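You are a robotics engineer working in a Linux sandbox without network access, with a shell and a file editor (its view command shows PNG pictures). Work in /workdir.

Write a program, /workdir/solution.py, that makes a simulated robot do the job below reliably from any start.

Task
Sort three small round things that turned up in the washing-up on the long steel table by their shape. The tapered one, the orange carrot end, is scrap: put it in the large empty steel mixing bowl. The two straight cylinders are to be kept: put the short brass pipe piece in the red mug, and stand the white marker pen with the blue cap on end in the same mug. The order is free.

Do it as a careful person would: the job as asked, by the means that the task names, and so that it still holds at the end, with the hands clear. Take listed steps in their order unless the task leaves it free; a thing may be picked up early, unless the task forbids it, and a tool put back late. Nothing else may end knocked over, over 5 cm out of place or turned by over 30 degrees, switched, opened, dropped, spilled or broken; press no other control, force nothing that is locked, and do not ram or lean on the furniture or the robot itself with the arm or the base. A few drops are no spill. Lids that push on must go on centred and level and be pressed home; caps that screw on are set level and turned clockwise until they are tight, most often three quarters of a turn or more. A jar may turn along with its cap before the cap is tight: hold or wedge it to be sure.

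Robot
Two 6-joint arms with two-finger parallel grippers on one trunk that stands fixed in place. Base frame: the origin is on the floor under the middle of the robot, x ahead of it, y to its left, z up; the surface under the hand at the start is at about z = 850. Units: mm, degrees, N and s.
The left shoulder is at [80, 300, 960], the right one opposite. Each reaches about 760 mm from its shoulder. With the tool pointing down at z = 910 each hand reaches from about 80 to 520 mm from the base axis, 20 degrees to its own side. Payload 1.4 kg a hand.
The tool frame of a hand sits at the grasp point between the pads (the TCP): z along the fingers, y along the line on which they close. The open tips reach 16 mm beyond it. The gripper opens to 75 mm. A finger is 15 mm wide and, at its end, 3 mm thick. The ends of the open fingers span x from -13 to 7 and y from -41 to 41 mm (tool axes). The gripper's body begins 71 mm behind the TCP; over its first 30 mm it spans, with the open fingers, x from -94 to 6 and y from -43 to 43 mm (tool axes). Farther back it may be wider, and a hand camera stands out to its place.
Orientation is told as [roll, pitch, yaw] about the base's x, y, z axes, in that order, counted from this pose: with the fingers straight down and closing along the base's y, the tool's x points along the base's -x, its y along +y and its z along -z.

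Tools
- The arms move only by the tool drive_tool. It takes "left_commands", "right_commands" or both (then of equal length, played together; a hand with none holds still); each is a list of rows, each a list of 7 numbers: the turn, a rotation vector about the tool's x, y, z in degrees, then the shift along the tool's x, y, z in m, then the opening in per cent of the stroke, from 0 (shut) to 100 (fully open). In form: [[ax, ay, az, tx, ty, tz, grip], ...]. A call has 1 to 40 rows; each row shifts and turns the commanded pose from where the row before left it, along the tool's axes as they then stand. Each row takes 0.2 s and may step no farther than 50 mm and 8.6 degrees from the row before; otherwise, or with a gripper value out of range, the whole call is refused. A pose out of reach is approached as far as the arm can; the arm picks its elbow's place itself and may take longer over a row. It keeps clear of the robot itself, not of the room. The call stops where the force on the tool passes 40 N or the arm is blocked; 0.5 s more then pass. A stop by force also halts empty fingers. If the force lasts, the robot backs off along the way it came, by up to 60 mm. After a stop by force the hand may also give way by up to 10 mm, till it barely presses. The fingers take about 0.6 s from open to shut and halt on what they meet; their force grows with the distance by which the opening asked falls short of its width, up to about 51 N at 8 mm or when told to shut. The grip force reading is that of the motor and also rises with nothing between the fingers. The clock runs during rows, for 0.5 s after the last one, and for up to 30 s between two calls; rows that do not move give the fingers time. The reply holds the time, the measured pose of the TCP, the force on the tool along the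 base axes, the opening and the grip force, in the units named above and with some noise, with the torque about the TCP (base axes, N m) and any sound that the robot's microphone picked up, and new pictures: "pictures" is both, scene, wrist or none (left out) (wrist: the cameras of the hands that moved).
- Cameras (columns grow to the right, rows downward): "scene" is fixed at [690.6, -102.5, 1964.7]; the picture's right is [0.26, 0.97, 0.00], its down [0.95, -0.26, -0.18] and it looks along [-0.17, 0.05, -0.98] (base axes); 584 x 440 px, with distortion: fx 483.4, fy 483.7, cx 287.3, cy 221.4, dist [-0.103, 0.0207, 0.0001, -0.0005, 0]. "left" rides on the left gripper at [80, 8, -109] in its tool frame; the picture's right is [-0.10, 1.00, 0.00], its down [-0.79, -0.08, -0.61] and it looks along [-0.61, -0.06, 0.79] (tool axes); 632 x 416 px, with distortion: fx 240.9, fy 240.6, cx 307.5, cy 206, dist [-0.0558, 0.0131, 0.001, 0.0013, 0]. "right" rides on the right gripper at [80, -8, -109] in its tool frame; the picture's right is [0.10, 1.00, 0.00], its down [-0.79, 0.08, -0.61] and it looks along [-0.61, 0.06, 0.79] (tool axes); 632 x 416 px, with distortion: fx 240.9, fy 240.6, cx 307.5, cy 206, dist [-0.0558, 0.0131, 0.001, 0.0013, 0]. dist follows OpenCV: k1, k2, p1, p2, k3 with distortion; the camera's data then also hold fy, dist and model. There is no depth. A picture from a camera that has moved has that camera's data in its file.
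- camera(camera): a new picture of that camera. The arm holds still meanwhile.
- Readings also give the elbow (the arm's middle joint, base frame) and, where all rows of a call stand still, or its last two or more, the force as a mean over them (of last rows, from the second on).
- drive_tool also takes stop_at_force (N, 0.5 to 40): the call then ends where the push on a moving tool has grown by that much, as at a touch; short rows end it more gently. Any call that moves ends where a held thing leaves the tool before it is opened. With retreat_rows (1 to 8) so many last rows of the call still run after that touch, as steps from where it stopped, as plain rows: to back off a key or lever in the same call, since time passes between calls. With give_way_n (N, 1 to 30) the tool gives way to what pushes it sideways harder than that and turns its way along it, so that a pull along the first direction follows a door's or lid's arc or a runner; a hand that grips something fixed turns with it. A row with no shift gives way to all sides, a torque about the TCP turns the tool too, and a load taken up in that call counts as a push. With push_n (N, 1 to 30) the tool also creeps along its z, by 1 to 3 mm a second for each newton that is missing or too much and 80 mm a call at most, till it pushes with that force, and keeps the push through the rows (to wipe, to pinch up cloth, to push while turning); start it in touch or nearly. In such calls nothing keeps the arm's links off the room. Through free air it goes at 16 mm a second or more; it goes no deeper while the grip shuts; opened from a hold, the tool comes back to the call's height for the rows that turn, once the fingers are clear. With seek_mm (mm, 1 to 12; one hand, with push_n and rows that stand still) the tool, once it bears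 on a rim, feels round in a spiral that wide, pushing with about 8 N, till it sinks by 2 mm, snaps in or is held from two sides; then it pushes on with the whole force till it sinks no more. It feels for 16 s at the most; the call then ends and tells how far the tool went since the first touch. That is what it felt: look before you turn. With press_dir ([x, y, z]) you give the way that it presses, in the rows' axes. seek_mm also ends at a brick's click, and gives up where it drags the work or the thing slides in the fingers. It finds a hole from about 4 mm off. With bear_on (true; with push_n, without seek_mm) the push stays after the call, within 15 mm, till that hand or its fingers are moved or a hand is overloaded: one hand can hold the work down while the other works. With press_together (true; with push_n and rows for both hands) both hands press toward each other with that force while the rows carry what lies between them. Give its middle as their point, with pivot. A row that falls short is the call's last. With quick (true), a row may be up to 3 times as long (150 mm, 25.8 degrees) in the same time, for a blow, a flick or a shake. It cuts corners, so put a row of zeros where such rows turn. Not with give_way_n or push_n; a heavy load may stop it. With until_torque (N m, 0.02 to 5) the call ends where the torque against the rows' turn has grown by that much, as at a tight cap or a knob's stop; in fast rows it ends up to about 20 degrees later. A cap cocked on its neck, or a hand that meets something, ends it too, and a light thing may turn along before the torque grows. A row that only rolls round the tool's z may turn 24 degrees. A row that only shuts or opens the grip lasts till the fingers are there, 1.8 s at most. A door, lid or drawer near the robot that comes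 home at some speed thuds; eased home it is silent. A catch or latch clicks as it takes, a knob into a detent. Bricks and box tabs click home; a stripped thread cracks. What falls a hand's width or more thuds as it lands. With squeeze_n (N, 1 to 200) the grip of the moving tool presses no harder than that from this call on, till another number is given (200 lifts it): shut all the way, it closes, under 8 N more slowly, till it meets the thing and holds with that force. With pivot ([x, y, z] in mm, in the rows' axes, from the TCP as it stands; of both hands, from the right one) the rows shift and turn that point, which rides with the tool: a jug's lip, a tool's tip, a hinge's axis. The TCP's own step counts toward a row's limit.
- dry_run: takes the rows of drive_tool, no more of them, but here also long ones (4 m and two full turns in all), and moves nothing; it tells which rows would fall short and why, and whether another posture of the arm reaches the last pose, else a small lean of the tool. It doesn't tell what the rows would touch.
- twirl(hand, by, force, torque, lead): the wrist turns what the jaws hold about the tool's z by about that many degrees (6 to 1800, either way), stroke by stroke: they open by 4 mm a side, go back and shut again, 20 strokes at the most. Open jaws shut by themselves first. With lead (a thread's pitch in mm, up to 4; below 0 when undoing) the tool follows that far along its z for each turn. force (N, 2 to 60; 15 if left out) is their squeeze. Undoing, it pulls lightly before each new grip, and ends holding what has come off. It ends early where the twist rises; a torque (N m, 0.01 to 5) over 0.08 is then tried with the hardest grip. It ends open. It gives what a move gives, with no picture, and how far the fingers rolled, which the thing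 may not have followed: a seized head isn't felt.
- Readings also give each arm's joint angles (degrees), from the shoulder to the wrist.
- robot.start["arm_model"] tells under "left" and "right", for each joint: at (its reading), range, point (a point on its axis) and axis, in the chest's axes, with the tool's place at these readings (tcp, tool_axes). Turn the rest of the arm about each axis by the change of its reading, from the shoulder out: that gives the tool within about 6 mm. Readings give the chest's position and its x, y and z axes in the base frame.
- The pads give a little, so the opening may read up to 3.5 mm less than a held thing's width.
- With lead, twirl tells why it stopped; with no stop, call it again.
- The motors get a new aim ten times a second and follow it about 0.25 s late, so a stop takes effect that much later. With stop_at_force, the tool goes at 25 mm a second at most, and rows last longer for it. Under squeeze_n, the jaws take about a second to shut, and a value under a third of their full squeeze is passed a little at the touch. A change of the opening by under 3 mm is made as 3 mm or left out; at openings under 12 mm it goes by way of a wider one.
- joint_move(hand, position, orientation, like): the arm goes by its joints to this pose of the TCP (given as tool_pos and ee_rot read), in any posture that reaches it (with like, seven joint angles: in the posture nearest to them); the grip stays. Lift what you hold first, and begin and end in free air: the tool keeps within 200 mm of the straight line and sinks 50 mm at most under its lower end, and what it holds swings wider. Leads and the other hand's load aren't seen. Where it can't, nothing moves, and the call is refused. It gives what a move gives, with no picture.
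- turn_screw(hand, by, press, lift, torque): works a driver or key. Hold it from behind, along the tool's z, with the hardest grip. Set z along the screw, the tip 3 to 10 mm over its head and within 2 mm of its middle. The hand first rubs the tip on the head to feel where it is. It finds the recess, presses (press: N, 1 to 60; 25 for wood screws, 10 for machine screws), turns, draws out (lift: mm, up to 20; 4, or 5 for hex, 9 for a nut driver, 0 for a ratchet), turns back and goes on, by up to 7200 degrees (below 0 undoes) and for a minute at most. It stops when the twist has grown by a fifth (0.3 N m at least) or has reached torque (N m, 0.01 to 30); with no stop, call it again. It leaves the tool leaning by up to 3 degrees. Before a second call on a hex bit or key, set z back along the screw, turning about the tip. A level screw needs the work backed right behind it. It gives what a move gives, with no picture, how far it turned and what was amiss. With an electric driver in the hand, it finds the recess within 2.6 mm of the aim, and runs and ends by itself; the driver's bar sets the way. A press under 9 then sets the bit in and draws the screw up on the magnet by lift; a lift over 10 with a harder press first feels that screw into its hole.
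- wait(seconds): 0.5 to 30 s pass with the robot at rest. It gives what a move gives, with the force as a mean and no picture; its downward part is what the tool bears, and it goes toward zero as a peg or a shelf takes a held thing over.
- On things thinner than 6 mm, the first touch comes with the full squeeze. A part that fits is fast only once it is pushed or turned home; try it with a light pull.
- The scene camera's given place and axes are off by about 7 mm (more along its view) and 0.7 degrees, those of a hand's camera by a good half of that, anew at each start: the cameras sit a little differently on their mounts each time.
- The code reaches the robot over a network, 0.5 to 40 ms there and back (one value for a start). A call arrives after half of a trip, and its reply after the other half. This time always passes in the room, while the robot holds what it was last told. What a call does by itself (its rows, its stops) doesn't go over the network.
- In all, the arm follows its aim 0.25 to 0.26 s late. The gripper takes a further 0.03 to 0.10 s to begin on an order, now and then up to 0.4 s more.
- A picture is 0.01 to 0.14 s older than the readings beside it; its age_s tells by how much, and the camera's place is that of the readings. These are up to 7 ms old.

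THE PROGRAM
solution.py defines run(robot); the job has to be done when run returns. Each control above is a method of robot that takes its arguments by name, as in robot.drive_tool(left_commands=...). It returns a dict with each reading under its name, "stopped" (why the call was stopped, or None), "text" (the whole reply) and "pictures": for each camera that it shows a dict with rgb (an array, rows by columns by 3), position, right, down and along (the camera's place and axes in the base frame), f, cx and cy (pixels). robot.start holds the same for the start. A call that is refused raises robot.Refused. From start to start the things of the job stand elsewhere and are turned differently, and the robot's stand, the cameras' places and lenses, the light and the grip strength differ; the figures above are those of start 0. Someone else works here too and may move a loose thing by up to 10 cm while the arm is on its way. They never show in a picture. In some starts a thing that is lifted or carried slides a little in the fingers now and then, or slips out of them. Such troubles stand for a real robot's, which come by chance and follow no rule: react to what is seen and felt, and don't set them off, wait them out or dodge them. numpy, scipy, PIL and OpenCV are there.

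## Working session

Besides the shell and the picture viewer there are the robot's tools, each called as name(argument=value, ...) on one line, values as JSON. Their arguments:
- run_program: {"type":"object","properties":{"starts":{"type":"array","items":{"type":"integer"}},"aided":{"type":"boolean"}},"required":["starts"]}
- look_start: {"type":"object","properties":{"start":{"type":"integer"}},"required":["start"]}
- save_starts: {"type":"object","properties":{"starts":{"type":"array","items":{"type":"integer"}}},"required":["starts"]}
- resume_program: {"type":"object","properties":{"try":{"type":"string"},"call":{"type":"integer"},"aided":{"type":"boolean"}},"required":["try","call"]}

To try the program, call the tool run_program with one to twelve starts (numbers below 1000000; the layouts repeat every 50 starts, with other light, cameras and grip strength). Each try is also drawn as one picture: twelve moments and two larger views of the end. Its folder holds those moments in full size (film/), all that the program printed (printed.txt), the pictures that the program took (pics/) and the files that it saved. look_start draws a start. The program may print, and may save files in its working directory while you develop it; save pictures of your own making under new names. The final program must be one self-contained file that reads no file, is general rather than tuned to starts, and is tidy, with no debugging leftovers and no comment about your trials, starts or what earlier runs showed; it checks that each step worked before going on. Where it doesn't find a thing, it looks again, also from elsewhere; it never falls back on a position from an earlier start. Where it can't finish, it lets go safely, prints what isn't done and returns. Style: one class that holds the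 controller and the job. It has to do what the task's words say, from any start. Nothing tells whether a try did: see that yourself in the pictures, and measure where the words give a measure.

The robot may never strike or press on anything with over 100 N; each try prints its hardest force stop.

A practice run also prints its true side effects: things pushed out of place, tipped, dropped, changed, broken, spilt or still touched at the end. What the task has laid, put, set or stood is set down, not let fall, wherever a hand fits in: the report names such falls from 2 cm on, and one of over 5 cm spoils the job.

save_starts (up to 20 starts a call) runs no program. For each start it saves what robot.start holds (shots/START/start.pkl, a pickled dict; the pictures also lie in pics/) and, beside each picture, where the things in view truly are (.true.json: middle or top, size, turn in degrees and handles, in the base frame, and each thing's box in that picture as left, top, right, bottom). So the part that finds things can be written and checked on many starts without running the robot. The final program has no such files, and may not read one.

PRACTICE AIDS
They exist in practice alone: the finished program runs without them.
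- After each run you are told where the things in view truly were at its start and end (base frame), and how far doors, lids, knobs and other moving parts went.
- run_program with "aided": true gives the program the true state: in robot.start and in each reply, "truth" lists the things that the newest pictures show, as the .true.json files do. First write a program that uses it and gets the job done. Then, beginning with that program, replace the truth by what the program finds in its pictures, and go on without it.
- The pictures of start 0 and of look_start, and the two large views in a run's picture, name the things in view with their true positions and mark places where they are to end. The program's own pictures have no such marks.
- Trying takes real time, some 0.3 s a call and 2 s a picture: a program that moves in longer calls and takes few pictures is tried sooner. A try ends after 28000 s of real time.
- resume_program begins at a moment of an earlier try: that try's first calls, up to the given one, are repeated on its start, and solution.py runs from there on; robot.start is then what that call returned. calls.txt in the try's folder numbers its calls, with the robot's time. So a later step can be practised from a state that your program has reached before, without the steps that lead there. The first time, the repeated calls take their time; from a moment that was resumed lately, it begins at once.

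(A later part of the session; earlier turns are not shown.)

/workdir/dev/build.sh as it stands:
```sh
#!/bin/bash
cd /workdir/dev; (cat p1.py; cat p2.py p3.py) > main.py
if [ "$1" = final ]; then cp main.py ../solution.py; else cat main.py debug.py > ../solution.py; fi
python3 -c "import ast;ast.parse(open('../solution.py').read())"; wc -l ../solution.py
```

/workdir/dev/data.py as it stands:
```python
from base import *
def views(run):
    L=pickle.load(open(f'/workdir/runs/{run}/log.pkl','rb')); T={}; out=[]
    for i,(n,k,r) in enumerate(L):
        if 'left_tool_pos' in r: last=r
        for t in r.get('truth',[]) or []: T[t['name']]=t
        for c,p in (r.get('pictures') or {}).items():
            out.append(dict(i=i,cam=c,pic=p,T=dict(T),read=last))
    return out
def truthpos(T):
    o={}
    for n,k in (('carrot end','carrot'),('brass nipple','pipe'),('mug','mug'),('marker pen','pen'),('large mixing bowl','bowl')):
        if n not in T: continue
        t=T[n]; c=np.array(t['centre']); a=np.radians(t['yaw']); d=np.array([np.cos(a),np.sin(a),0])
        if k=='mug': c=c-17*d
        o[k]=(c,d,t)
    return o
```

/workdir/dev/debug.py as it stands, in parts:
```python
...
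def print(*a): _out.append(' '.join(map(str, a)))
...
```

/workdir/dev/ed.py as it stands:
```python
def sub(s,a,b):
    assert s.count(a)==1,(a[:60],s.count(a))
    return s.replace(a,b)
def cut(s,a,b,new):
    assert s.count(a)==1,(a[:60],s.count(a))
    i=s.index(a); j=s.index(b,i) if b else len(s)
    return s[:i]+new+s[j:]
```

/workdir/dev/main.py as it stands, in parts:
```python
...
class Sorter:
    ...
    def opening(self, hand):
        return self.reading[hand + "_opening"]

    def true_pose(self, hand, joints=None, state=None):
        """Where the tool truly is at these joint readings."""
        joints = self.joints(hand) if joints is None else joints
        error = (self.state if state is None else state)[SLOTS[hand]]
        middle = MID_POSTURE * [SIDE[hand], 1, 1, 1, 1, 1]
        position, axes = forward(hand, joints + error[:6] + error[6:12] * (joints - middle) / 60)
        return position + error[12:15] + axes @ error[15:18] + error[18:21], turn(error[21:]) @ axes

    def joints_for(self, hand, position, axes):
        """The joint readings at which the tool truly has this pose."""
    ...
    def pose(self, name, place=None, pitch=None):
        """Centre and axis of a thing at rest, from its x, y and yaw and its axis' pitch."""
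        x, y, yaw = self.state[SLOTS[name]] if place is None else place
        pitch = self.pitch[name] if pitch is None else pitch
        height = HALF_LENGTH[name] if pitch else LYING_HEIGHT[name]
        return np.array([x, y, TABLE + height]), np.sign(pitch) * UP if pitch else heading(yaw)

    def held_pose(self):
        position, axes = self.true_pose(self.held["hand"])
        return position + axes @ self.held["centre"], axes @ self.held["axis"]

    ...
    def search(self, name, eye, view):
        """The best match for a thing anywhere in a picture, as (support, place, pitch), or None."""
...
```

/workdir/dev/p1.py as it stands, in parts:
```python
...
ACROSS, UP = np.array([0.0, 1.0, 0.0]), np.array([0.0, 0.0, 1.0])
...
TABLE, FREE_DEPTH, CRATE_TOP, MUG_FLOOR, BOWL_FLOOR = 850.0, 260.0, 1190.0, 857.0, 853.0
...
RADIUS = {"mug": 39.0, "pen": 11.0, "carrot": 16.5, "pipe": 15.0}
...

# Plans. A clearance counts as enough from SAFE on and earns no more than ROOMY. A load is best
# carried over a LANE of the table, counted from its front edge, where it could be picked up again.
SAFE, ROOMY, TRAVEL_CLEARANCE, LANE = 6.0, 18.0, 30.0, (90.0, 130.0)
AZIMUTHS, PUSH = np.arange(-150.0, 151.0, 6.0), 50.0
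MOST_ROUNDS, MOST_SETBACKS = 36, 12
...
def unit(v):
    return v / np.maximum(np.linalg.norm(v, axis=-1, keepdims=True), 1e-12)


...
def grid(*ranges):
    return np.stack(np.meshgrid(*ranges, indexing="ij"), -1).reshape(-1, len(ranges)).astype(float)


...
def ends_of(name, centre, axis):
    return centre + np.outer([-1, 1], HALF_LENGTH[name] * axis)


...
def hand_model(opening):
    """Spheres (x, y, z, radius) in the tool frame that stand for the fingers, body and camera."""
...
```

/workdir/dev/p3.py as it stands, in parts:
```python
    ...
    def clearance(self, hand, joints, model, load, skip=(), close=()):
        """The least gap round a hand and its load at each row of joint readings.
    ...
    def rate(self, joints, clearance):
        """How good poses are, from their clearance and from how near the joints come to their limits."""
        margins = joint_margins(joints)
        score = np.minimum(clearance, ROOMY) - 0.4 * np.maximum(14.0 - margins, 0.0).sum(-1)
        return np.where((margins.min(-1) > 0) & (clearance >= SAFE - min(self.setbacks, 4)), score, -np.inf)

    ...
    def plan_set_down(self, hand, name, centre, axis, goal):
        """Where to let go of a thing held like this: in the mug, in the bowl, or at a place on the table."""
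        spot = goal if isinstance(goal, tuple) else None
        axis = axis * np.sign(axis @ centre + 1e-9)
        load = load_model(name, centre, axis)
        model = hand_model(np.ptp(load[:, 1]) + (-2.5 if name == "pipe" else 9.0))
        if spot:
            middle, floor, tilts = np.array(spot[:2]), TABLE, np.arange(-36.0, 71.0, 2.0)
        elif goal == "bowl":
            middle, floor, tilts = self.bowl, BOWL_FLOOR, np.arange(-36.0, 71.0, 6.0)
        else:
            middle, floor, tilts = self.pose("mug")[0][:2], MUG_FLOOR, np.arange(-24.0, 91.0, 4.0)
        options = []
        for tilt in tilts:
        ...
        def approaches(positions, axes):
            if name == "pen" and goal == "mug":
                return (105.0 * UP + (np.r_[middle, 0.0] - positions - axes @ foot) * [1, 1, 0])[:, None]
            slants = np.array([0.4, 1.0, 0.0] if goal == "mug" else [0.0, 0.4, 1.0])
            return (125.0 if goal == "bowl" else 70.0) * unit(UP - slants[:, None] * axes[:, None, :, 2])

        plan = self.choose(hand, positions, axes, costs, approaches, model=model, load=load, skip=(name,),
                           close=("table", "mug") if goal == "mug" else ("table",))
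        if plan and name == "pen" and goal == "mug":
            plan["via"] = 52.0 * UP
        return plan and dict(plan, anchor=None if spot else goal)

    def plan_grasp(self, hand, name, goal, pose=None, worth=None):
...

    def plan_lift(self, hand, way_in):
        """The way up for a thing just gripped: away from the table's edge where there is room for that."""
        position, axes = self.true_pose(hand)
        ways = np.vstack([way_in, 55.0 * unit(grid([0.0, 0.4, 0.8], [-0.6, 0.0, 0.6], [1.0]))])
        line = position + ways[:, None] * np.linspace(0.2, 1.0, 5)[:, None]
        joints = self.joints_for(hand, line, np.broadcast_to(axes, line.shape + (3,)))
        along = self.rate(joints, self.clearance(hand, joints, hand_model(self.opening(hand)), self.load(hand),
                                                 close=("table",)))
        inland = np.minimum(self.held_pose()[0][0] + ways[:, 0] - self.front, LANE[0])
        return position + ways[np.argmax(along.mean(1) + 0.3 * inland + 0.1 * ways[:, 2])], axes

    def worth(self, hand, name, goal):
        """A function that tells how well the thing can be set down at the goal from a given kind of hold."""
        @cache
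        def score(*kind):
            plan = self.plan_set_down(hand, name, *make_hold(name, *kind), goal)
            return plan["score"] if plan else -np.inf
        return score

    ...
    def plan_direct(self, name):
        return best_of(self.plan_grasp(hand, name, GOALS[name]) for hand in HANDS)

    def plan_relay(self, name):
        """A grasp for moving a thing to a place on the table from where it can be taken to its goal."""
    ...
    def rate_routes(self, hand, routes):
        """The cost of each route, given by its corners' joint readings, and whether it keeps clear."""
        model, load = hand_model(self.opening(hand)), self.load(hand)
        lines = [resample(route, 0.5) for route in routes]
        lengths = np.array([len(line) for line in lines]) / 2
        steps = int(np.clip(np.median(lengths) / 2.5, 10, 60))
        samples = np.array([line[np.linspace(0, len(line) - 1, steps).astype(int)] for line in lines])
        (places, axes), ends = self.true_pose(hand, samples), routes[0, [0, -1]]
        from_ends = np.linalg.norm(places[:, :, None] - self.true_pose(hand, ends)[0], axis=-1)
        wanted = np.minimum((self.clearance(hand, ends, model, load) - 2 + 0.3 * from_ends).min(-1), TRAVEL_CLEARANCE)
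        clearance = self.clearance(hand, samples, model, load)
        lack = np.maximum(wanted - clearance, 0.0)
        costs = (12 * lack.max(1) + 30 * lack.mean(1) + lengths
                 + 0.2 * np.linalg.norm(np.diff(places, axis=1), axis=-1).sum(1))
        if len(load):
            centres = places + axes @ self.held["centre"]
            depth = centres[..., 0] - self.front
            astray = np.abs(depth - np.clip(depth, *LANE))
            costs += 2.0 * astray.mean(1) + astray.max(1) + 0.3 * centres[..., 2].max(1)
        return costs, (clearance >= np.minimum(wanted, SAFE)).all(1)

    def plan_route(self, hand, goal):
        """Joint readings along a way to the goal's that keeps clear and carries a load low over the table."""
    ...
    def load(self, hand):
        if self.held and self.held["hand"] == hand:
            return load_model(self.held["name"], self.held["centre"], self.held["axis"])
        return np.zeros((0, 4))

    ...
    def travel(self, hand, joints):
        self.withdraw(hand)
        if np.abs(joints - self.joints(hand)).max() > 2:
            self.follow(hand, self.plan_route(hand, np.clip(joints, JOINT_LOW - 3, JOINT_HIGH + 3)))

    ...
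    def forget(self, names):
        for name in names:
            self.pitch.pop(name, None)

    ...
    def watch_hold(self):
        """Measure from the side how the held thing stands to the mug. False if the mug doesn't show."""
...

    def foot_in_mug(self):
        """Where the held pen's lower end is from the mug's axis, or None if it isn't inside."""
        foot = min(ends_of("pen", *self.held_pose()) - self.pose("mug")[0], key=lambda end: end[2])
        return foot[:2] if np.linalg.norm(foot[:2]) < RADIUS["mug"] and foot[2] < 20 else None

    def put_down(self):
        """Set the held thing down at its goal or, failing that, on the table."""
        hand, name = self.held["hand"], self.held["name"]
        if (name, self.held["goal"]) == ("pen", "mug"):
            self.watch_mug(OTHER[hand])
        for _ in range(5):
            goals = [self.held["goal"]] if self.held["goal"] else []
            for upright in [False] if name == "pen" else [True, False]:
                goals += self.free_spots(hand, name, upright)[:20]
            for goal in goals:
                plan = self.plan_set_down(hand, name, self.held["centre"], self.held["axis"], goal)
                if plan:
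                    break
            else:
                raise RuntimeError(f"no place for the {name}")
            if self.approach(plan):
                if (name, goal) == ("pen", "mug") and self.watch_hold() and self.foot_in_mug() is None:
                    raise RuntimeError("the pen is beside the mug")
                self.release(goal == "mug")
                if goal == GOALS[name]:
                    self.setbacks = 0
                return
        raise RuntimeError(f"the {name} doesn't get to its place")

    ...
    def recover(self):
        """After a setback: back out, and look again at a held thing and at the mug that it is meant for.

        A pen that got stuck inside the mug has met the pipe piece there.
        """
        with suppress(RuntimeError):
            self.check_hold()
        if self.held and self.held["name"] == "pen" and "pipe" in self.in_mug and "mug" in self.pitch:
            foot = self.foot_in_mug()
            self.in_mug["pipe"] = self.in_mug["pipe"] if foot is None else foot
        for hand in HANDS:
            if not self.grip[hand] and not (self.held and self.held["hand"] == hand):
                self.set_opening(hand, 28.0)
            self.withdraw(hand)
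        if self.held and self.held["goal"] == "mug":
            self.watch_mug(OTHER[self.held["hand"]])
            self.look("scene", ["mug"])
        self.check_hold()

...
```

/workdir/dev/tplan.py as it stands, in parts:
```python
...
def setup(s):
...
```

```bash
cd /workdir/runs; cut -c1-250 019_start0/out.txt | grep -v -E "route|mug masses" | sed -n 12,75p; echo; cut -c1-250 020_start61/out.txt | grep -v -E "route" | sed -n 18,150p
```

```text
[18] t=595 look left gone=[] mug[ 3.7 -0.1] pen[8.8 0.9] (0.8s)
[22] t=608 look scene gone=[] carrot[ 1.1 -0.1] mug[ 3.8 -0. ] pen[8.8 1. ] (0.2s)
[22] t=608 look scene gone=[] carrot[ 1.1 -0.2] mug[ 3.8 -0. ] pen[8.8 1. ] (0.4s)
Setback: no way found to take what is left
[23] t=608 look scene gone=[] carrot[ 1.1 -0.3] mug[ 3.9 -0. ] pen[8.8 1.1] (0.2s)
[23] t=608 look scene gone=[] carrot[ 1.1 -0.3] mug[ 3.9 -0. ] pen[8.8 1.1] (0.4s)
Setback: no way found to take what is left
[24] t=608 look scene gone=[] carrot[ 1.1 -0.4] mug[ 4. -0.] pen[8.9 1.1] (0.2s)
[24] t=608 look scene gone=[] carrot[ 1.1 -0.5] mug[ 4.  -0.1] pen[8.9 1.1] (0.3s)
Setback: no way found to take what is left
[25] t=608 look scene gone=[] carrot[ 1.2 -0.6] mug[ 4.  -0.1] pen[9.  1.1] (0.2s)
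[25] t=608 look scene gone=[] carrot[ 1.2 -0.7] mug[ 4.1 -0.1] pen[9.  1.1] (0.4s)
[25] PLAN (31.8s)
[26] opening left 0 -> 0.0 f=21.9
[26] APPROACH left pen-> sc=8.0 p=[693.3 211.  868.3] az=90 tilt=29 way=[-24.7 -18.7  57.1] q=[ -11.   62.   45.   42.   28. -105.] op=None yaw=0.0 stroke=[-56.3  32.5   0. ]
[30] t=748 look left gone=[] pen[6.7 0.8] (0.7s)
[33] t=752 look left gone=[] pen[7.5 0.7] (0.7s)
[36] t=755 look left gone=[] pen[7.7 1.4] (0.5s)
    settle tol=1.5 n=1 bias=[ 0.7 -0.6 -1.2] miss=[0.1 0.2 0.2] rot=[ 0.3 -0.3  0.1]
  -> True
[46] opening left 28 -> 28.0 f=0.1
[50] t=783 look scene gone=[] carrot[ 1.6 -0.9] mug[3.5 0. ] pen[7.2 2.9] (0.4s)
[50] t=783 look scene gone=[] carrot[ 1.6 -0.9] mug[3.5 0. ] pen[7.2 2.5] (0.3s)
[50] PLAN (5.5s)
[51] opening left 66 -> 66.0 f=0.0
[51] APPROACH left pen->[493.5 -50.  -67.5   0. ] sc=42.2 p=[626.  260.6 868.6] az=-58 tilt=48 way=[-18.5  29.6  54.9] q=[  6.  53.  59.  40. -44.  49.] op=66.2 yaw=0.0 stroke=None
[55] t=805 look left gone=[] mug[ 3.2 -0.4] pen[7.1 1.9] (0.9s)
[60] t=810 look left gone=[] mug[ 3.3 -0.4] pen[7. 2.] (1.2s)
[63] t=814 look left gone=[] pen[6.4 1.4] (1.5s)
    settle tol=1.5 n=2 bias=[ 1.1 -0.   1.1] miss=[ 0.1  0.6 -1.4] rot=[-0.1  0.5  0.1]
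  -> True
[66] opening left 0 -> 16.5 f=29.6
[70] t=825 look left gone=[] mug[ 2.9 -0.5] | held c=[ 0.1 -0.1 10. ] ax=[ 66.9   0.4 -74.3] op=16.5 err=[6.3 2.4 1.7] true=[622. 252. 912.] (0.4s)
[70] APPROACH left None-> sc=14.1 p=[490.3 -44.2 874.1] az=-60 tilt=42 way=[-7.1 12.2 68.6] q=[-35.  40.  82.  18. -19.  15.] op=None yaw=0.0 stroke=None
[73] t=834 look left gone=[] mug[3.  0.5] | held c=[-0.2  0.1 11. ] ax=[ 67.   -0.1 -74.2] op=16.5 err=[ 5.   2.3 -0.9] true=[482. -42. 935.] (0.4s)
[77] t=839 look left gone=[] mug[ 2.8 -0.3] | held c=[-0.5  0.1 11.4] ax=[ 67.   -0.3 -74.2] op=16.5 err=[ 3.   1.9 -1.4] true=[488. -47. 897.] (0.4s)
  -> True
[81] opening left 32 -> 32.5 f=0.1
[89] t=861 look scene gone=[] carrot[ 1.3 -1.3] mug[ 3.  -0.4] pen[3.6 3. ] (0.2s)
[89] t=861 look scene gone=[] carrot[ 1.3 -1.4] mug[ 3.  -0.4] pen[3.6 3. ] (0.3s)
[89] PLAN (0.6s)
[90] opening right 66 -> 65.5 f=0.1
[90] APPROACH right pen->mug sc=20.7 p=[468.4  -8.8 867.8] az=-210 tilt=-24 way=[-15.6   8.9  62.5] q=[  48.   49.   68.   59.  -24. -101.] op=66.2 yaw=0.0 stroke=None
[95] t=884 look right gone=[] pen[4.7 1.9] (0.6s)
[99] t=889 look right gone=[] pen[5.2 1.7] (0.7s)
[102] t=893 look right gone=[] pen[5.4 1.6] (0.8s)
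    settle tol=1.5 n=1 bias=[-0.2  0.  -0.2] miss=[0.2 0.1 1.3] rot=[-0.1 -0.1  0. ]
  -> True
[104] opening right 0 -> 18.5 f=28.3
[108] t=901 look right gone=[] | held c=[45.7  1.2 29.2] ax=[-91.3  -1.9 -40.7] op=18.5 err=[-3.   5.   0.3] true=[550. -64. 898.] (0.3s)
[109] opening left 75 -> 74.5 f=0.1
[111] t=911 look left gone=[] mug[ 4.  -1.3] | held c=[45.7  1.2 29.2] ax=[-91.3  -1.9 -40.7] op=18.5 err=[-2.7  4.7  0.4] true=[550. -64. 899.] (0.5s)
[111] APPROACH right mug-> sc=20.7 p=[616.9 -18.2 976. ] az=18 tilt=68 way=[ 21.5  -4.6 105. ] q=[ 29.  38.  80.  -3. -10.   7.] op=None yaw=0.0 stroke=None
[115] t=929 look right gone=[] | held c=[46.5  0.7 27.9] ax=[-91.5  -1.7 -40.4] op=18.5 err=[ 2.3 -3.2  8.5] true=[ 645.  -18. 1018.] (0.3s)
[116] t=929 look left gone=[] mug[ 4.  -1.3] | held c=[46.5  0.7 27.9] ax=[-91.5  -1.7 -40.4] op=18.5 err=[ 2.3 -3.2  8.5] true=[ 645.  -18. 1018.] (0.3s)
    SIDE c=[52.5  1.1 35. ] ax=[-91.4  -1.8 -40.4] foot=[ 3.7 -0.9 94.8] relerr=[ 2.3 -0.2  0.2] (0.0s)
[120] t=934 look right gone=[] mug[ 3.9 -1.2] | held c=[54.   0.9 33.6] ax=[-91.6  -1.8 -40.1] op=18.5 err=[ 5.2 -1.4 -0.6] true=[620. -14. 973.] (0.5s)
[121] t=934 look left gone=[] mug[ 3.9 -1.2] | held c=[54.   0.9 33.6] ax=[-91.6  -1.8 -40.1] op=18.5 err=[ 5.2 -1.4 -0.6] true=[620. -14. 973.] (0.3s)
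    SIDE c=[53.7  0.9 34.6] ax=[-91.3  -1.8 -40.7] foot=[-21.4   2.9  49. ] relerr=[ 2.2  0.1 -0.6] (0.0s)
  -> False
[121] APPROACH right mug-> sc=18.6 p=[622.4  -2.3 985.5] az=6 tilt=68 way=[ 12.9 -17.8 105. ] q=[ 33.  43.  68.   6. -25.  14.] op=None yaw=0.0 stroke=None
[127] t=943 look right gone=[] | held c=[54.3  0.7 32.7] ax=[-91.5  -1.7 -40.2] op=18.5 err=[ 4.  -2.3  0.5] true=[ 640.  -16. 1027.] (0.3s)
[128] t=943 look left gone=[] mug[ 3.9 -1.2] | held c=[54.3  0.7 32.7] ax=[-91.5  -1.7 -40.2] op=18.5 err=[ 4.  -2.3  0.5] true=[ 640.  -16. 1027.] (0.3s)
    SIDE c=[54.6  0.8 36.2] ax=[-91.5  -1.7 -40.2] foot=[ -0.6   0.3 102.4] relerr=[ 3.2 -0.7 -1.1] (0.0s)

[22] PLAN (2.1s)
[23] opening right 45 -> 45.0 f=0.1
[23] APPROACH right carrot->bowl sc=22.2 p=[516.5 -45.3 878.6] az=24 tilt=25 way=[-21.1   2.9  61.4] q=[ 36.  51.  56.  50. -21.   4.] op=44.574020683499924 yaw=0.0 stroke=None
[28] t=230 look right gone=[] carrot[-5.  -4.1] mug[-5.2 -4.9] pipe(LYING)[-4.8 -5.1] (0.7s)
[31] t=233 look right gone=[] carrot[-5.1 -4.2] pipe(LYING)[-4.9 -5.2] (0.6s)
[35] t=237 look right gone=[] carrot[-5.2 -4. ] pipe(LYING)[-4.8 -5.1] (0.7s)
    settle tol=1.5 n=2 bias=[ 0.9 -0.1  4. ] miss=[ 1.4  0.  -1.2] rot=[ 0.1 -0.2  0. ]
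  -> True
[38] opening right 0 -> 34.6 f=8.7
[42] t=246 look right gone=[] mug[-5.3 -4.7] pipe(LYING)[-4.8 -5.1] | held c=[ 4.1  1.1 12.8] ax=[-40.7  -0.2 -91.3] op=34.6 err=[-3.2 -2.9 -2.1] true=[525. -43. 925.] (0.5s)
[42] APPROACH right bowl-> sc=17.7 p=[ 550.4 -278.   883.7] az=-6 tilt=24 way=[-14.7   1.5 124.1] q=[ 5. 38. 76. 41. -7.  9.] op=None yaw=0.0 stroke=None
[46] t=259 look right gone=[] mug[-5.3 -4.4] | held c=[ 4.4  1.4 12.3] ax=[-40.7  -0.1 -91.4] op=34.6 err=[-0.8 -1.4 -3.2] true=[ 538. -273.  995.] (0.4s)
Setback: a move of the right arm ended early (stopped in row 3 (right hand): the held thing left the tool; the commanded pose is now the measured one)
[52] opening right 28 -> 27.9 f=0.1
[60] t=285 look scene gone=[] mug[-5.4 -4.5] pen[-3.4 -6.2] pipe(LYING)[-4.7 -4.8] (0.2s)
    mug masses {} true [-57. -51. -32.]
[60] t=285 look scene gone=[] carrot(LYING)[-5.9 -3.9] mug[-5.5 -4.7] pen[-3.4 -6.1] pipe(LYING)[-4.8 -4.9] (0.5s)
[60] PLAN (14.7s)
[61] opening left 67 -> 67.1 f=0.1
[61] APPROACH left pipe->[502.7 375.  -45.    0. ] sc=15.7 p=[551.2 -23.1 870.3] az=2 tilt=48 way=[-34.8  -1.4  54.9] q=[-39.  51.  65.  25.  32. -32.] op=67.3122332121128 yaw=-0.9 stroke=None
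[65] t=316 look left gone=[] mug[-5.6 -5. ] pipe(LYING)[-4.9 -5.2] (0.8s)
[68] t=319 look left gone=[] mug[-5.7 -4.6] pipe(LYING)[-5. -5.] (0.9s)
[71] t=323 look left gone=[] mug[-5.6 -4.7] pipe(LYING)[-5.2 -5.1] (1.0s)
    settle tol=1.5 n=0 bias=[-0.6 -1.9  2. ] miss=[0.2 0.5 0.1] rot=[-0.4 -0.1  0.1]
  -> True
[72] opening left 0 -> 44.8 f=45.3
[76] t=330 look left gone=[] mug[-5.5 -4.6] | held c=[ 2.6 -0.1  8.8] ax=[-33.5 -86.6  37.1] op=44.8 err=[-3.6 -3.6  1.2] true=[561. -19. 912.] (0.4s)
[76] APPROACH left None-> sc=18.7 p=[498.2 374.6 872.9] az=6 tilt=46 way=[ 0.  0. 70.] q=[ 10.  16. 121.  -3.  -0.   2.] op=None yaw=0.0 stroke=None
[80] t=342 look left gone=[] pen[-2.3 -5.3] | held c=[ 2.7 -0.2  8.9] ax=[-33.5 -86.6  37.2] op=44.8 err=[ 1.2 -6.2 -0.4] true=[501. 379. 942.] (0.4s)
[84] t=346 look left gone=[] pen[-2.1 -5.5] | held c=[ 2.8 -0.2  9. ] ax=[-33.5 -86.6  37.2] op=44.8 err=[ 1.3 -5.9  0.7] true=[501. 381. 894.] (0.4s)
  -> True
[88] opening left 61 -> 60.8 f=0.0
[95] t=362 look scene gone=[] carrot(LYING)[-6.9 -4.1] mug[-5.4 -4.5] pen[-2.1 -5.3] pipe(LYING)[-1.4 -6.6] (0.3s)
    mug masses {} true [-118.  349.  -32.]
[95] t=362 look scene gone=[] carrot(LYING)[-6.9 -4.3] mug[-5.4 -4.6] pen[-2.2 -5.2] pipe(LYING)[-1.4 -6.4] (0.6s)
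[95] PLAN (5.3s)
[96] opening left 52 -> 51.9 f=0.1
[96] APPROACH left pipe->mug sc=1.8 p=[488.7 390.3 870.8] az=-234 tilt=-30 way=[-1.9  2.7 64.9] q=[  28.   35.   95.   45.  -27. -101.] op=51.6 yaw=0.0 stroke=None
[100] t=384 look left gone=[] pen[-1.8 -5.8] pipe(LYING)[-0.8 -6.1] (0.6s)
[103] t=388 look left gone=[] pen[-1.7 -6.2] pipe(LYING)[-0.5 -5.9] (0.6s)
[106] t=391 look left gone=[] pen[-1.7 -6.2] pipe(LYING)[-0.5 -5.7] (0.6s)
    settle tol=1.5 n=1 bias=[0.4 0.8 1.5] miss=[-0.2  0.2 -1.6] rot=[-0.1  0.3 -0.3]
  -> True
[108] opening left 0 -> 22.0 f=45.8
[112] t=398 look left gone=[] pen[-1.7 -6.7] | held c=[13.3 -0.6 15.5] ax=[86.6 -0.4 50. ] op=22.0 err=[ 0.8 -6.4 -3.3] true=[534. 382. 906.] (0.4s)
[112] APPROACH left mug-> sc=-9.0 p=[624.6  24.9 928.7] az=-18 tilt=48 way=[-15.2   4.9  68.2] q=[-28.  53.  50.  29.  10.  -8.] op=None yaw=0.0 stroke=None
[116] t=414 look left gone=[] mug[-4.9 -5.2] | held c=[12.3 -0.5 15.3] ax=[86.6 -0.2 50. ] op=21.9 err=[-1.7 -6.8 -1.1] true=[614.  35. 978.] (0.6s)
[120] t=418 look left gone=[] mug[-4.6 -4.6] | held c=[12.5 -0.8 15.4] ax=[86.6 -0.1 50. ] op=21.9 err=[-1.1 -6.  -2. ] true=[621.  30. 936.] (0.6s)
    settle tol=2.0 n=0 bias=[ 2.6 -1.5  3.5] miss=[-0.2  0.2 -1.2] rot=[-0.2  0.1  0.2]
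  -> True
[124] opening left 29 -> 28.9 f=0.1
[132] t=442 look scene gone=[] carrot(LYING)[-7.6 -5.3] mug[-5.3 -4.2] pen[-1.6 -6.1] (0.2s)
    mug masses {'pipe': array([ 4., -1.])} true [  3.2  -0.1 -19. ]
[132] t=442 look scene gone=[] carrot(LYING)[-7.6 -5.4] mug[-5.3 -4.5] pen[-1.6 -5.8] (0.4s)
[132] PLAN (0.5s)
[133] opening left 66 -> 65.9 f=0.1
[133] APPROACH left pen->mug sc=8.3 p=[520.3 262.1 868.6] az=-115 tilt=-12 way=[-3.8 -8.2 64.4] q=[-15.  42.  75.  61.  15. 100.] op=66.2 yaw=0.0 stroke=None
[137] t=461 look left gone=[] pen[-1.3 -5.6] (0.6s)
[140] t=464 look left gone=[] pen[-1.  -4.9] (0.7s)
[143] t=467 look left gone=[] pen[-0.9 -4.7] (0.7s)
    settle tol=1.5 n=0 bias=[ 0.6  0.7 -0.1] miss=[-0.1 -0.7 -0.2] rot=[ 0.  -0.2  0.2]
  -> True
[144] opening left 0 -> 16.7 f=28.7
[149] t=476 look left gone=[] | held c=[52.7  0.2 19.1] ax=[97.9 -0.4 20.5] op=16.7 err=[ 0.7 -4.6  0. ] true=[541. 311. 924.] (0.3s)
[150] opening right 75 -> 74.7 f=0.1
[153] t=491 look right gone=[] mug[-5.3 -4.3] | held c=[52.7  0.2 19.1] ax=[97.9 -0.4 20.5] op=16.7 err=[ 1.2 -3.8  0. ] true=[541. 310. 925.] (0.4s)
[153] APPROACH left mug-> sc=7.8 p=[590.5  34.6 978.5] az=-42 tilt=76 way=[ 21.5  -4.6 105. ] q=[-22.  30.  98. -24. -17.   4.] op=None yaw=0.0 stroke=None
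[157] t=506 look left gone=[] | held c=[51.9  0.2 20.1] ax=[97.8 -0.  20.8] op=16.7 err=[-5.  -0.4  0.8] true=[ 622.   26. 1025.] (0.3s)
[158] t=506 look right gone=[] mug[-5.2 -4.3] | held c=[51.9  0.2 20.1] ax=[97.8 -0.  20.8] op=16.7 err=[-4.9 -0.4  0.8] true=[ 622.   26. 1025.] (0.3s)
    SIDE c=[54.   0.1 22.5] ax=[96.4 -0.  26.5] foot=[ 4.9 -4.5 99.5] relerr=[ 1.6  2.6 -2. ] (0.0s)
  -> False
[158] APPROACH left mug-> sc=7.7 p=[591.7  33.5 981.2] az=-42 tilt=72 way=[ 21.5  -4.6 105. ] q=[-22.  30.  94. -15. -16.   5.] op=None yaw=0.0 stroke=None
[162] t=512 look left gone=[] | held c=[54.7  0.2 23.2] ax=[96.4  0.3 26.7] op=16.7 err=[-2.6 -0.3 -2.7] true=[ 620.   25. 1028.] (0.3s)
[163] t=512 look right gone=[] mug[-5.1 -4.3] | held c=[54.7  0.2 23.2] ax=[96.4  0.3 26.7] op=16.7 err=[-2.6 -0.2 -2.7] true=[ 620.   25. 1028.] (0.3s)
    SIDE c=[54.6  0.2 22.8] ax=[96.3  0.3 26.8] foot=[  0.4  -1.  102.1] relerr=[ 2.2  4.3 -2.5] (0.0s)
[167] t=517 look left gone=[] mug[-4.  -4.6] | held c=[54.8  0.2 23.4] ax=[96.3  0.1 27. ] op=16.7 err=[-4.1 -2.3 -2.9] true=[599.  34. 976.] (0.5s)
[168] t=517 look right gone=[] mug[-4.  -4.6] | held c=[54.8  0.2 23.4] ax=[96.3  0.1 27. ] op=16.7 err=[-4.1 -2.3 -2.9] true=[599.  34. 976.] (0.3s)
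    SIDE c=[56.8  0.1 25.7] ax=[96.3  0.1 26.8] foot=[-21.7   5.3  47. ] relerr=[ 1.   1.2 -5.5] (0.0s)
    settle tol=6.0 n=6 bias=[ -8.    4.3 -14. ] miss=[ 0.9 -1.8  8.8] rot=[-0.6 -2.2 -0.3]
  -> True
[179] t=529 look right gone=[] mug[-4.1 -4.5] | held c=[56.8  0.1 25.7] ax=[96.3  0.1 26.8] op=16.7 err=[-3.2 -2.1 -5.6] true=[604.  30. 940.] (0.3s)
    SIDE c=[56.9  0.1 25.4] ax=[96.5  0.1 26.1] foot=[-14.6   1.7  10.9] relerr=[ 0.6  2.7 -5.6] (0.0s)
[180] opening left 33 -> 32.7 f=0.0
[191] t=558 look scene gone=[] carrot(LYING)[-7.  -5.2] (0.1s)
    mug masses {'pipe': array([ 7., -3.]), 'pen': array([0., 0.])} true [  7.2  -2.1 -19. ]
[191] t=558 look scene gone=[] carrot(LYING)[-7.  -5.2] (0.2s)
```

View /workdir/runs/020_start61/film.png

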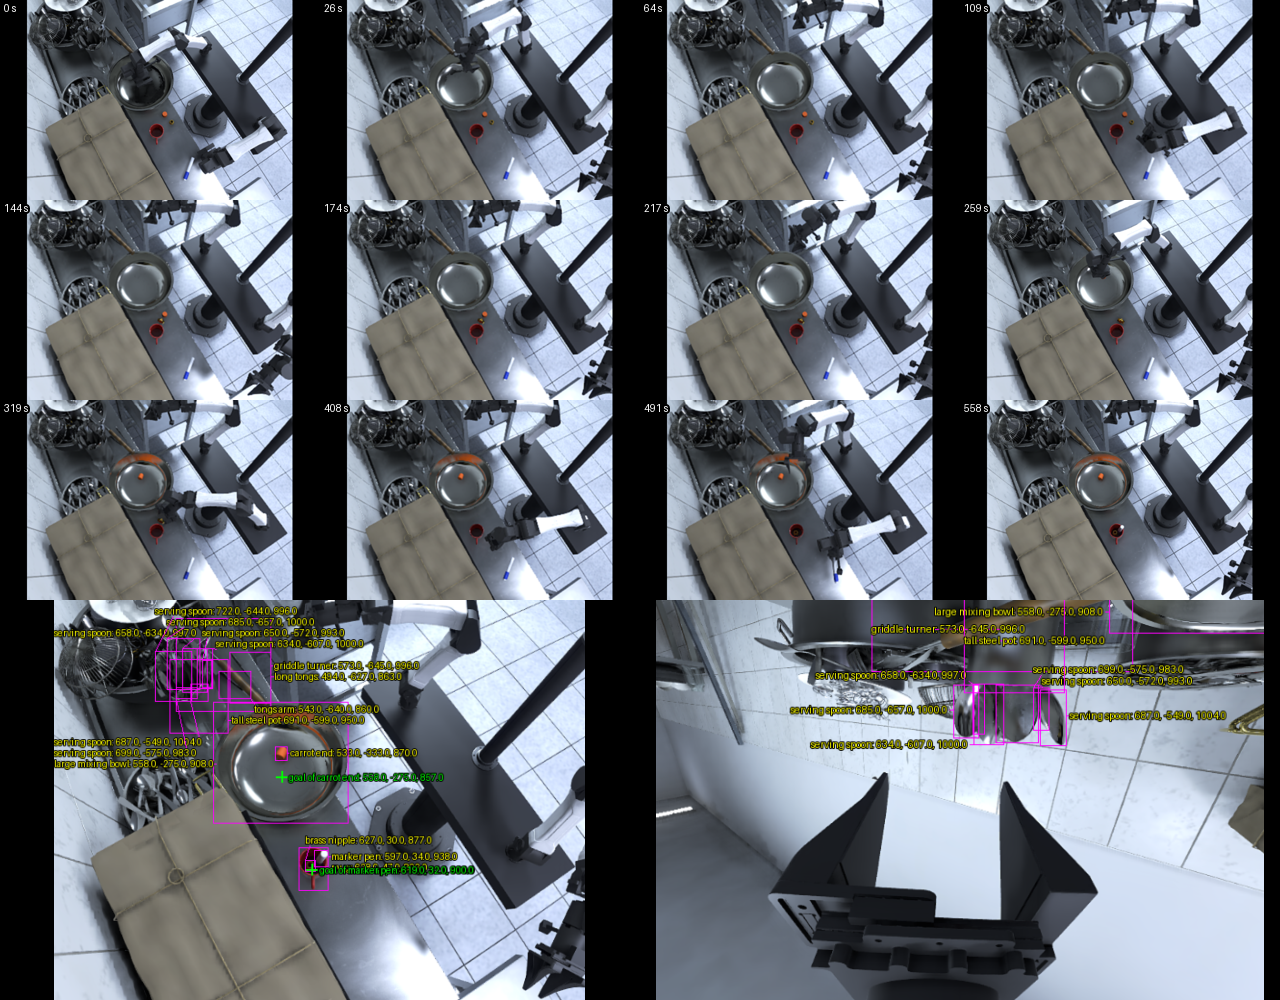

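```bash
cd /workdir/runs; cat > /tmp/t.py <<'E'
import glob,re
for f in sorted(glob.glob('0[12]*/out.txt')):
    if f[:3]<'015': continue
    L=open(f).read().split('\n')
    for i,l in enumerate(L):
        if 'SIDE' in l and i+1<len(L) and 'opening' in L[i+1] and '->' in L[i-2]:
            st=L[i-3] if 'settle' in L[i-3] else ''
            m=re.search(r'n=(\d+).*miss=(\[.*?\])',st); 
            via=[x for x in L[i-5:i-1] if 'SIDE' in x]
            print(f[:-8].ljust(12),re.search(r'foot=.*relerr=\[.*?\]|foot=\[.*?\]',l)[0],'true z',(re.search(r'true=\[(.*?)\]',L[i-1]) or [0,'? ? ?'])[1].split()[-1],m.groups() if m else '', re.search(r'foot=\[.*?\]',via[-1])[0] if via else '')
E
python3 /tmp/t.py; cat /tmp/mc.txt | cut -c1-150 | awk '{print}' | grep -v "sb=0 relays=[01] [0-9]*s $"; wc -l /tmp/mc.txt
```

```text
015_start12  foot=[-17.2  11.5   1.8] relerr=[-2.1 -0.  -0.7] true z 926.  foot=[-18.1  10.9  49.9]
015_start13  foot=[-19.5   7.2   2.5] relerr=[-0.2 -0.7 -1. ] true z 927.  foot=[-20.6   7.5  50.7]
015_start14  foot=[-14.2  17.4   4.1] relerr=[-0.3  1.4 -3.6] true z 931.  foot=[-14.1  17.2  46.1]
015_start16  foot=[-19.5  -4.5   3.8] relerr=[ 0.1  4.2 -2.8] true z 930.  foot=[-21.8  -8.   51.7]
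015_start18  foot=[-18.3   8.7   1.4] relerr=[-1.6 -2.3 -0.5] true z 925.  foot=[-18.6  10.5  52.1]
015_start19  foot=[-8.2 17.2  1.6] relerr=[-2.5 -0.3  0.8] true z 924. ('3', '[ 1.7 -0.3  7.1]') foot=[-9.5 19.  58.3]
016_start20  foot=[-8.9 -7.4  0.5] relerr=[ 5.7  0.4 -5.1] true z 929.  foot=[-21.3  -5.   53.6]
016_start21  foot=[-18.1  10.4   1.4] relerr=[-1.1 -2.4 -0.2] true z 925.  foot=[-19.   11.9  49. ]
016_start22  foot=[-21.1   1.1   5.6] relerr=[ 1.7  2.9 -4. ] true z 933.  foot=[-23.6  -0.3  42.8]
016_start23  foot=[18.2 -2.6  2.9] relerr=[-4.4 -8.1  2.4] true z 924.  foot=[18.9 -3.6 51. ]
016_start25  foot=[-19.9  -5.4   1.7] relerr=[-0.1  1.3 -5.8] true z 931.  foot=[-20.3  -3.3  48.8]
016_start26  foot=[-22.9  -1.2   0.2] relerr=[ 0.1  2.6 -0.4] true z 924.  foot=[-23.1  -1.8  51.5]
017_start1   foot=[-18.1  -9.   -0.2] relerr=[-1.6  0.7 -0.7] true z 924.  foot=[-20.   -5.7  47.5]
017_start12  foot=[-19.8   9.    1.3] relerr=[ 0.9  0.3 -1.2] true z 926.  foot=[-21.6  10.2  51.9]
017_start2   foot=[-20.3   3.4   0.9] relerr=[-1.6  0.6 -0.6] true z 925.  foot=[-22.6   5.8  52.1]
017_start24  foot=[-22.7   1.9   2.8] relerr=[-3.6 -2.1  0.3] true z 924.  foot=[-22.8   3.1  52.5]
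017_start27  foot=[-12.2  15.6   1.1] relerr=[ 2.3  2.3 -0.5] true z 925.  foot=[-13.9  17.7  52. ]
017_start28  foot=[-19.7  -1.3  -0.4] relerr=[ 0.2 -2.1 -0.9] true z 924.  foot=[-21.5  -2.   51. ]
017_start29  foot=[-19.7   7.4  -0.4] relerr=[-1.  -2.7 -0.9] true z 924.  foot=[-19.3  10.5  51.5]
018_start0   foot=[-13.2  17.8   0.1] relerr=[ 0.   2.1 -5.7] true z 929.  foot=[-14.8  17.5  48.8]
018_start24  foot=[-21.1   8.7   3.1] relerr=[-2.1 -0.6 -0.5] true z 927.  foot=[-21.7   8.2  52.5]
018_start27  foot=[-19.5   5.6   1.1] relerr=[1.5 0.8 0.6] true z 924.  foot=[-19.9   5.4  54. ]
018_start53  foot=[-20.7   3.2   2.4] relerr=[ 0.9  2.9 -5.1] true z 931.  foot=[-20.2   2.4  50.3]
018_start55  foot=[-18.8   7.2   4.3] relerr=[ 1.4  1.7 -0.9] true z 926.  foot=[-19.7   8.6  52.3]
018_start58  foot=[-21.4  -0.9   1.3] relerr=[-2.6  1.1 -0.4] true z 925.  foot=[-22.5   0.4  50. ]
018_start60  foot=[-17.5  -4.9   2.8] relerr=[1.3 1.1 0.3] true z 926.  foot=[-19.9  -2.5  51. ]
018_start61  foot=[18.8 -5.8 -1.5] relerr=[ 0.6  2.9 -8. ] true z 930.  foot=[21.1 -6.7 49.1]
019_start0   foot=[-13.4  17.2   4.9] relerr=[ 1.4  0.1 -0.7] true z 929.  foot=[-12.6  17.4  53.1]
020_start61  foot=[-14.6   1.7  10.9] relerr=[ 0.6  2.7 -5.6] true z 940. ('6', '[ 0.9 -1.8  8.8]') foot=[-21.7   5.3  47. ]
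26 7 pipe [579.  61. 235.] front=450 room=35 mug=[629. -37.] sb=0 relays=2 18s 
44 18 pipe [567.  24.  72.] front=450 room=22 mug=[636.  65.] sb=0 relays=2 32s 
55 /tmp/mc.txt
```

```bash
cd /workdir/dev; cat > /tmp/e.py <<'E'
from ed import *
s=open('p1.py').read()
s=sub(s,'''# Plans. A clearance counts as enough from SAFE on and earns no more than ROOMY. A load is best
# carried over a LANE of the table, counted from its front edge, where it could be picked up again.
SAFE, ROOMY, TRAVEL_CLEARANCE, LANE = 6.0, 18.0, 30.0, (90.0, 130.0)
''','''# Plans. A clearance counts as enough from SAFE on and earns no more than ROOMY. A load is best
# carried over a LANE that far behind the table's front edge, where it could be picked up again.
SAFE, ROOMY, TRAVEL_CLEARANCE, LANE = 6.0, 18.0, 30.0, 110.0
''')
open('p1.py','w').write(s)
s=open('p3.py').read()
s=sub(s,'''        if plan and name == "pen" and goal == "mug":
            plan["via"] = 52.0 * UP
''','''        if plan and name == "pen" and goal == "mug":
            to_wall = -3.0 * unit(plan["way"] * [1, 1, 0])
            plan.update(position=plan["position"] + to_wall, way=plan["way"] - to_wall, via=52.0 * UP)
''')
s=sub(s,'''        """Where to let go of a thing held like this: in the mug, in the bowl, or at a place on the table."""
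''','''        """Where to let go of a thing held like this: in the mug, in the bowl, or at a place on the table.

        The pipe piece goes to one side of the mug, and the pen slides down the wall at the other side.
        """
''')
s=cut(s,'    def plan_lift(','    def worth(','''    def exposure(self, centres):
        """How far a load that fell from here might bounce beyond where it can be picked up again."""
        scatter = 30.0 + 0.6 * (centres[..., 2] - TABLE)
        return np.maximum(np.abs(centres[..., 0] - self.front - LANE) + scatter - LANE, 0.0)

    def plan_lift(self, hand, way_in):
        """The way up for a thing just gripped: low and away from the table's edge where there is room for that."""
        position, axes = self.true_pose(hand)
        ways = np.vstack([way_in, 55.0 * unit(grid([0.0, 0.4, 0.8], [-0.6, 0.0, 0.6], [1.0])),
                          55.0 * unit(grid([1.0], [-0.8, 0.0, 0.8], [0.35, 0.65]))])
        steps = ways[:, None] * np.linspace(0.2, 1.0, 5)[:, None]
        joints = self.joints_for(hand, position + steps, np.broadcast_to(axes, steps.shape + (3,)))
        along = self.rate(joints, self.clearance(hand, joints, hand_model(self.opening(hand)), self.load(hand),
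                                                 close=("table",)))
        centres = self.held_pose()[0] + steps
        risk = self.exposure(centres).mean(1) + self.exposure(centres[:, -1] * [1, 1, 0] + (TABLE + 100) * UP)
        return position + ways[np.argmax(along.mean(1) - 0.3 * risk + 0.1 * ways[:, 2])], axes

''')
s=sub(s,'''            depth = centres[..., 0] - self.front
            astray = np.abs(depth - np.clip(depth, *LANE))
            costs += 2.0 * astray.mean(1) + astray.max(1) + 0.3 * centres[..., 2].max(1)
''','''            risk = self.exposure(centres)
            costs += 2.0 * risk.mean(1) + risk.max(1) + 0.2 * centres[..., 2].max(1)
''')
s=cut(s,'    def foot_in_mug(','    def put_down(','''    def foot_in_mug(self):
        """Where the held pen's lower end is from the middle of the mug's floor; infinitely high if it's outside."""
        ends = ends_of("pen", *self.held_pose()) - np.r_[self.pose("mug")[0][:2], MUG_FLOOR]
        foot = ends[np.argmin(ends[:, 2])]
        return foot if np.linalg.norm(foot[:2]) < RADIUS["mug"] else np.full(3, np.inf)

''')
s=sub(s,'''                if (name, goal) == ("pen", "mug") and self.watch_hold() and self.foot_in_mug() is None:
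                    raise RuntimeError("the pen is beside the mug")
''','''                if (name, goal) == ("pen", "mug") and self.watch_hold() and self.foot_in_mug()[2] > 8 + self.setbacks:
                    raise RuntimeError("the pen doesn't reach the mug's floor")
''')
s=sub(s,'''            self.in_mug["pipe"] = self.in_mug["pipe"] if foot is None else foot
''','''            if 14 < foot[2] < 60:
                self.in_mug["pipe"] = foot[:2]
''')
s=sub(s,"A pen that got stuck inside the mug has met the pipe piece there.","A pen that got stuck well above the mug's floor has met the pipe piece there.")
open('p3.py','w').write(s)
E
PYTHONPATH=.:$PYTHONPATH python3 /tmp/e.py; ./build.sh; cat > tlift.py <<'E'
exec(open('tplan.py').read().split("if __name__")[0])
for s in map(int,sys.argv[1:]):
    S=setup(s); line=str(s)
    for name in ('pipe','pen'):
        p=S.plan_direct(name) or S.plan_relay(name); h=p['hand']; S.travel(h,S.joints_for(h,p['position'],p['axes'])); S.reading[h+'_opening']=20.
        S.held=dict(hand=h,name=name,centre=p['hold'][0],axis=p['hold'][1]); S.forget([name]); c0=S.held_pose()[0]
        pos,ax=S.plan_lift(h,p['way']); S.travel(h,S.joints_for(h,pos,ax)); d=S.plan_set_down(h,name,*p['hold'],p['goal'])
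        r=S.plan_route(h,S.joints_for(h,d['position']+d['way'],d['axes'])); P,A=S.true_pose(h,r); c=P+A@p['hold'][0]-[S.front,0,TABLE]; k=np.linspace(0,len(c)-1,6).astype(int)
        line+=f" | {name} d={c0[0]-S.front:.0f} lift={pos-p['position']} "+' '.join(f"{x:.0f}/{z:.0f}" for x,_,z in c[k]); S.held=None; S.reading[h+'_opening']=75.; S.parkall()
    print(line,flush=True)
E
python3 tlift.py 0 1 3 7 11 13 16 19 20 26 27 28
```

```text
1667 ../solution.py
0 | pipe d=74 lift=[20. -0. 51.] 95/73 95/86 102/107 134/144 160/166 192/131 | pen d=150 lift=[-6. 12. 64.] 143/78 116/136 111/162 111/192 132/214 198/178
1 | pipe d=39 lift=[ 38. -31.  25.] 76/54 61/139 86/156 106/162 122/143 130/116 | pen d=132 lift=[-16.   9.  62.] 116/72 112/73 105/71 95/70 84/73 60/83
3 | pipe d=37 lift=[52. -0. 18.] 90/47 93/114 101/133 109/149 138/150 186/137 | pen d=89 lift=[-0.  0. 55.] 84/67 36/91 54/109 91/134 133/188 181/178
7 | pipe d=145 lift=[-39.  -4.  52.] 107/74 108/99 108/126 120/157 145/155 177/124 | pen d=134 lift=[-33.  11.  55.] 98/65 75/71 95/104 107/144 105/115 92/77
11 | pipe d=62 lift=[34. -0. 43.] 95/64 72/76 90/111 108/161 145/149 167/125 | pen d=91 lift=[-4. -8. 64.] 90/75 116/97 128/149 123/184 141/194 169/178
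13 | pipe d=38 lift=[46. -0. 30.] 82/53 76/84 106/136 137/162 163/148 180/125 | pen d=116 lift=[-3.  8. 64.] 106/77 60/100 96/111 126/148 131/211 180/178
16 | pipe d=24 lift=[52. -0. 18.] 76/42 70/77 102/99 130/127 152/163 176/137 | pen d=50 lift=[-15.  13.  62.] 38/72 72/72 110/84 160/120 182/185 201/176
19 | pipe d=95 lift=[-0.  0. 55.] 93/82 78/137 83/144 86/151 96/144 103/114 | pen d=122 lift=[-3.  9. 64.] 122/81 134/159 119/201 106/232 109/225 102/178
20 | pipe d=12 lift=[52. -0. 18.] 66/42 76/72 77/106 91/132 134/163 173/125 | pen d=126 lift=[ 0. 28. 47.] 123/58 88/70 80/98 101/142 134/194 170/178
26 | pipe d=16 lift=[46.  0. 30.] 67/62 89/137 101/144 111/155 143/150 192/137 | pen d=129 lift=[-27.  -0.  59.] 101/68 91/63 84/58 79/54 74/52 40/83
27 | pipe d=16 lift=[52.  0. 18.] 70/44 89/87 105/103 117/132 121/170 166/125 | pen d=149 lift=[-18.   2.  62.] 130/72 122/68 112/65 96/64 82/65 60/83
28 | pipe d=114 lift=[ 0. -0. 55.] 112/83 109/112 121/131 128/149 146/135 162/121 | pen d=152 lift=[ -8. -21.  61.] 143/72 137/76 127/79 127/138 118/223 171/178
```

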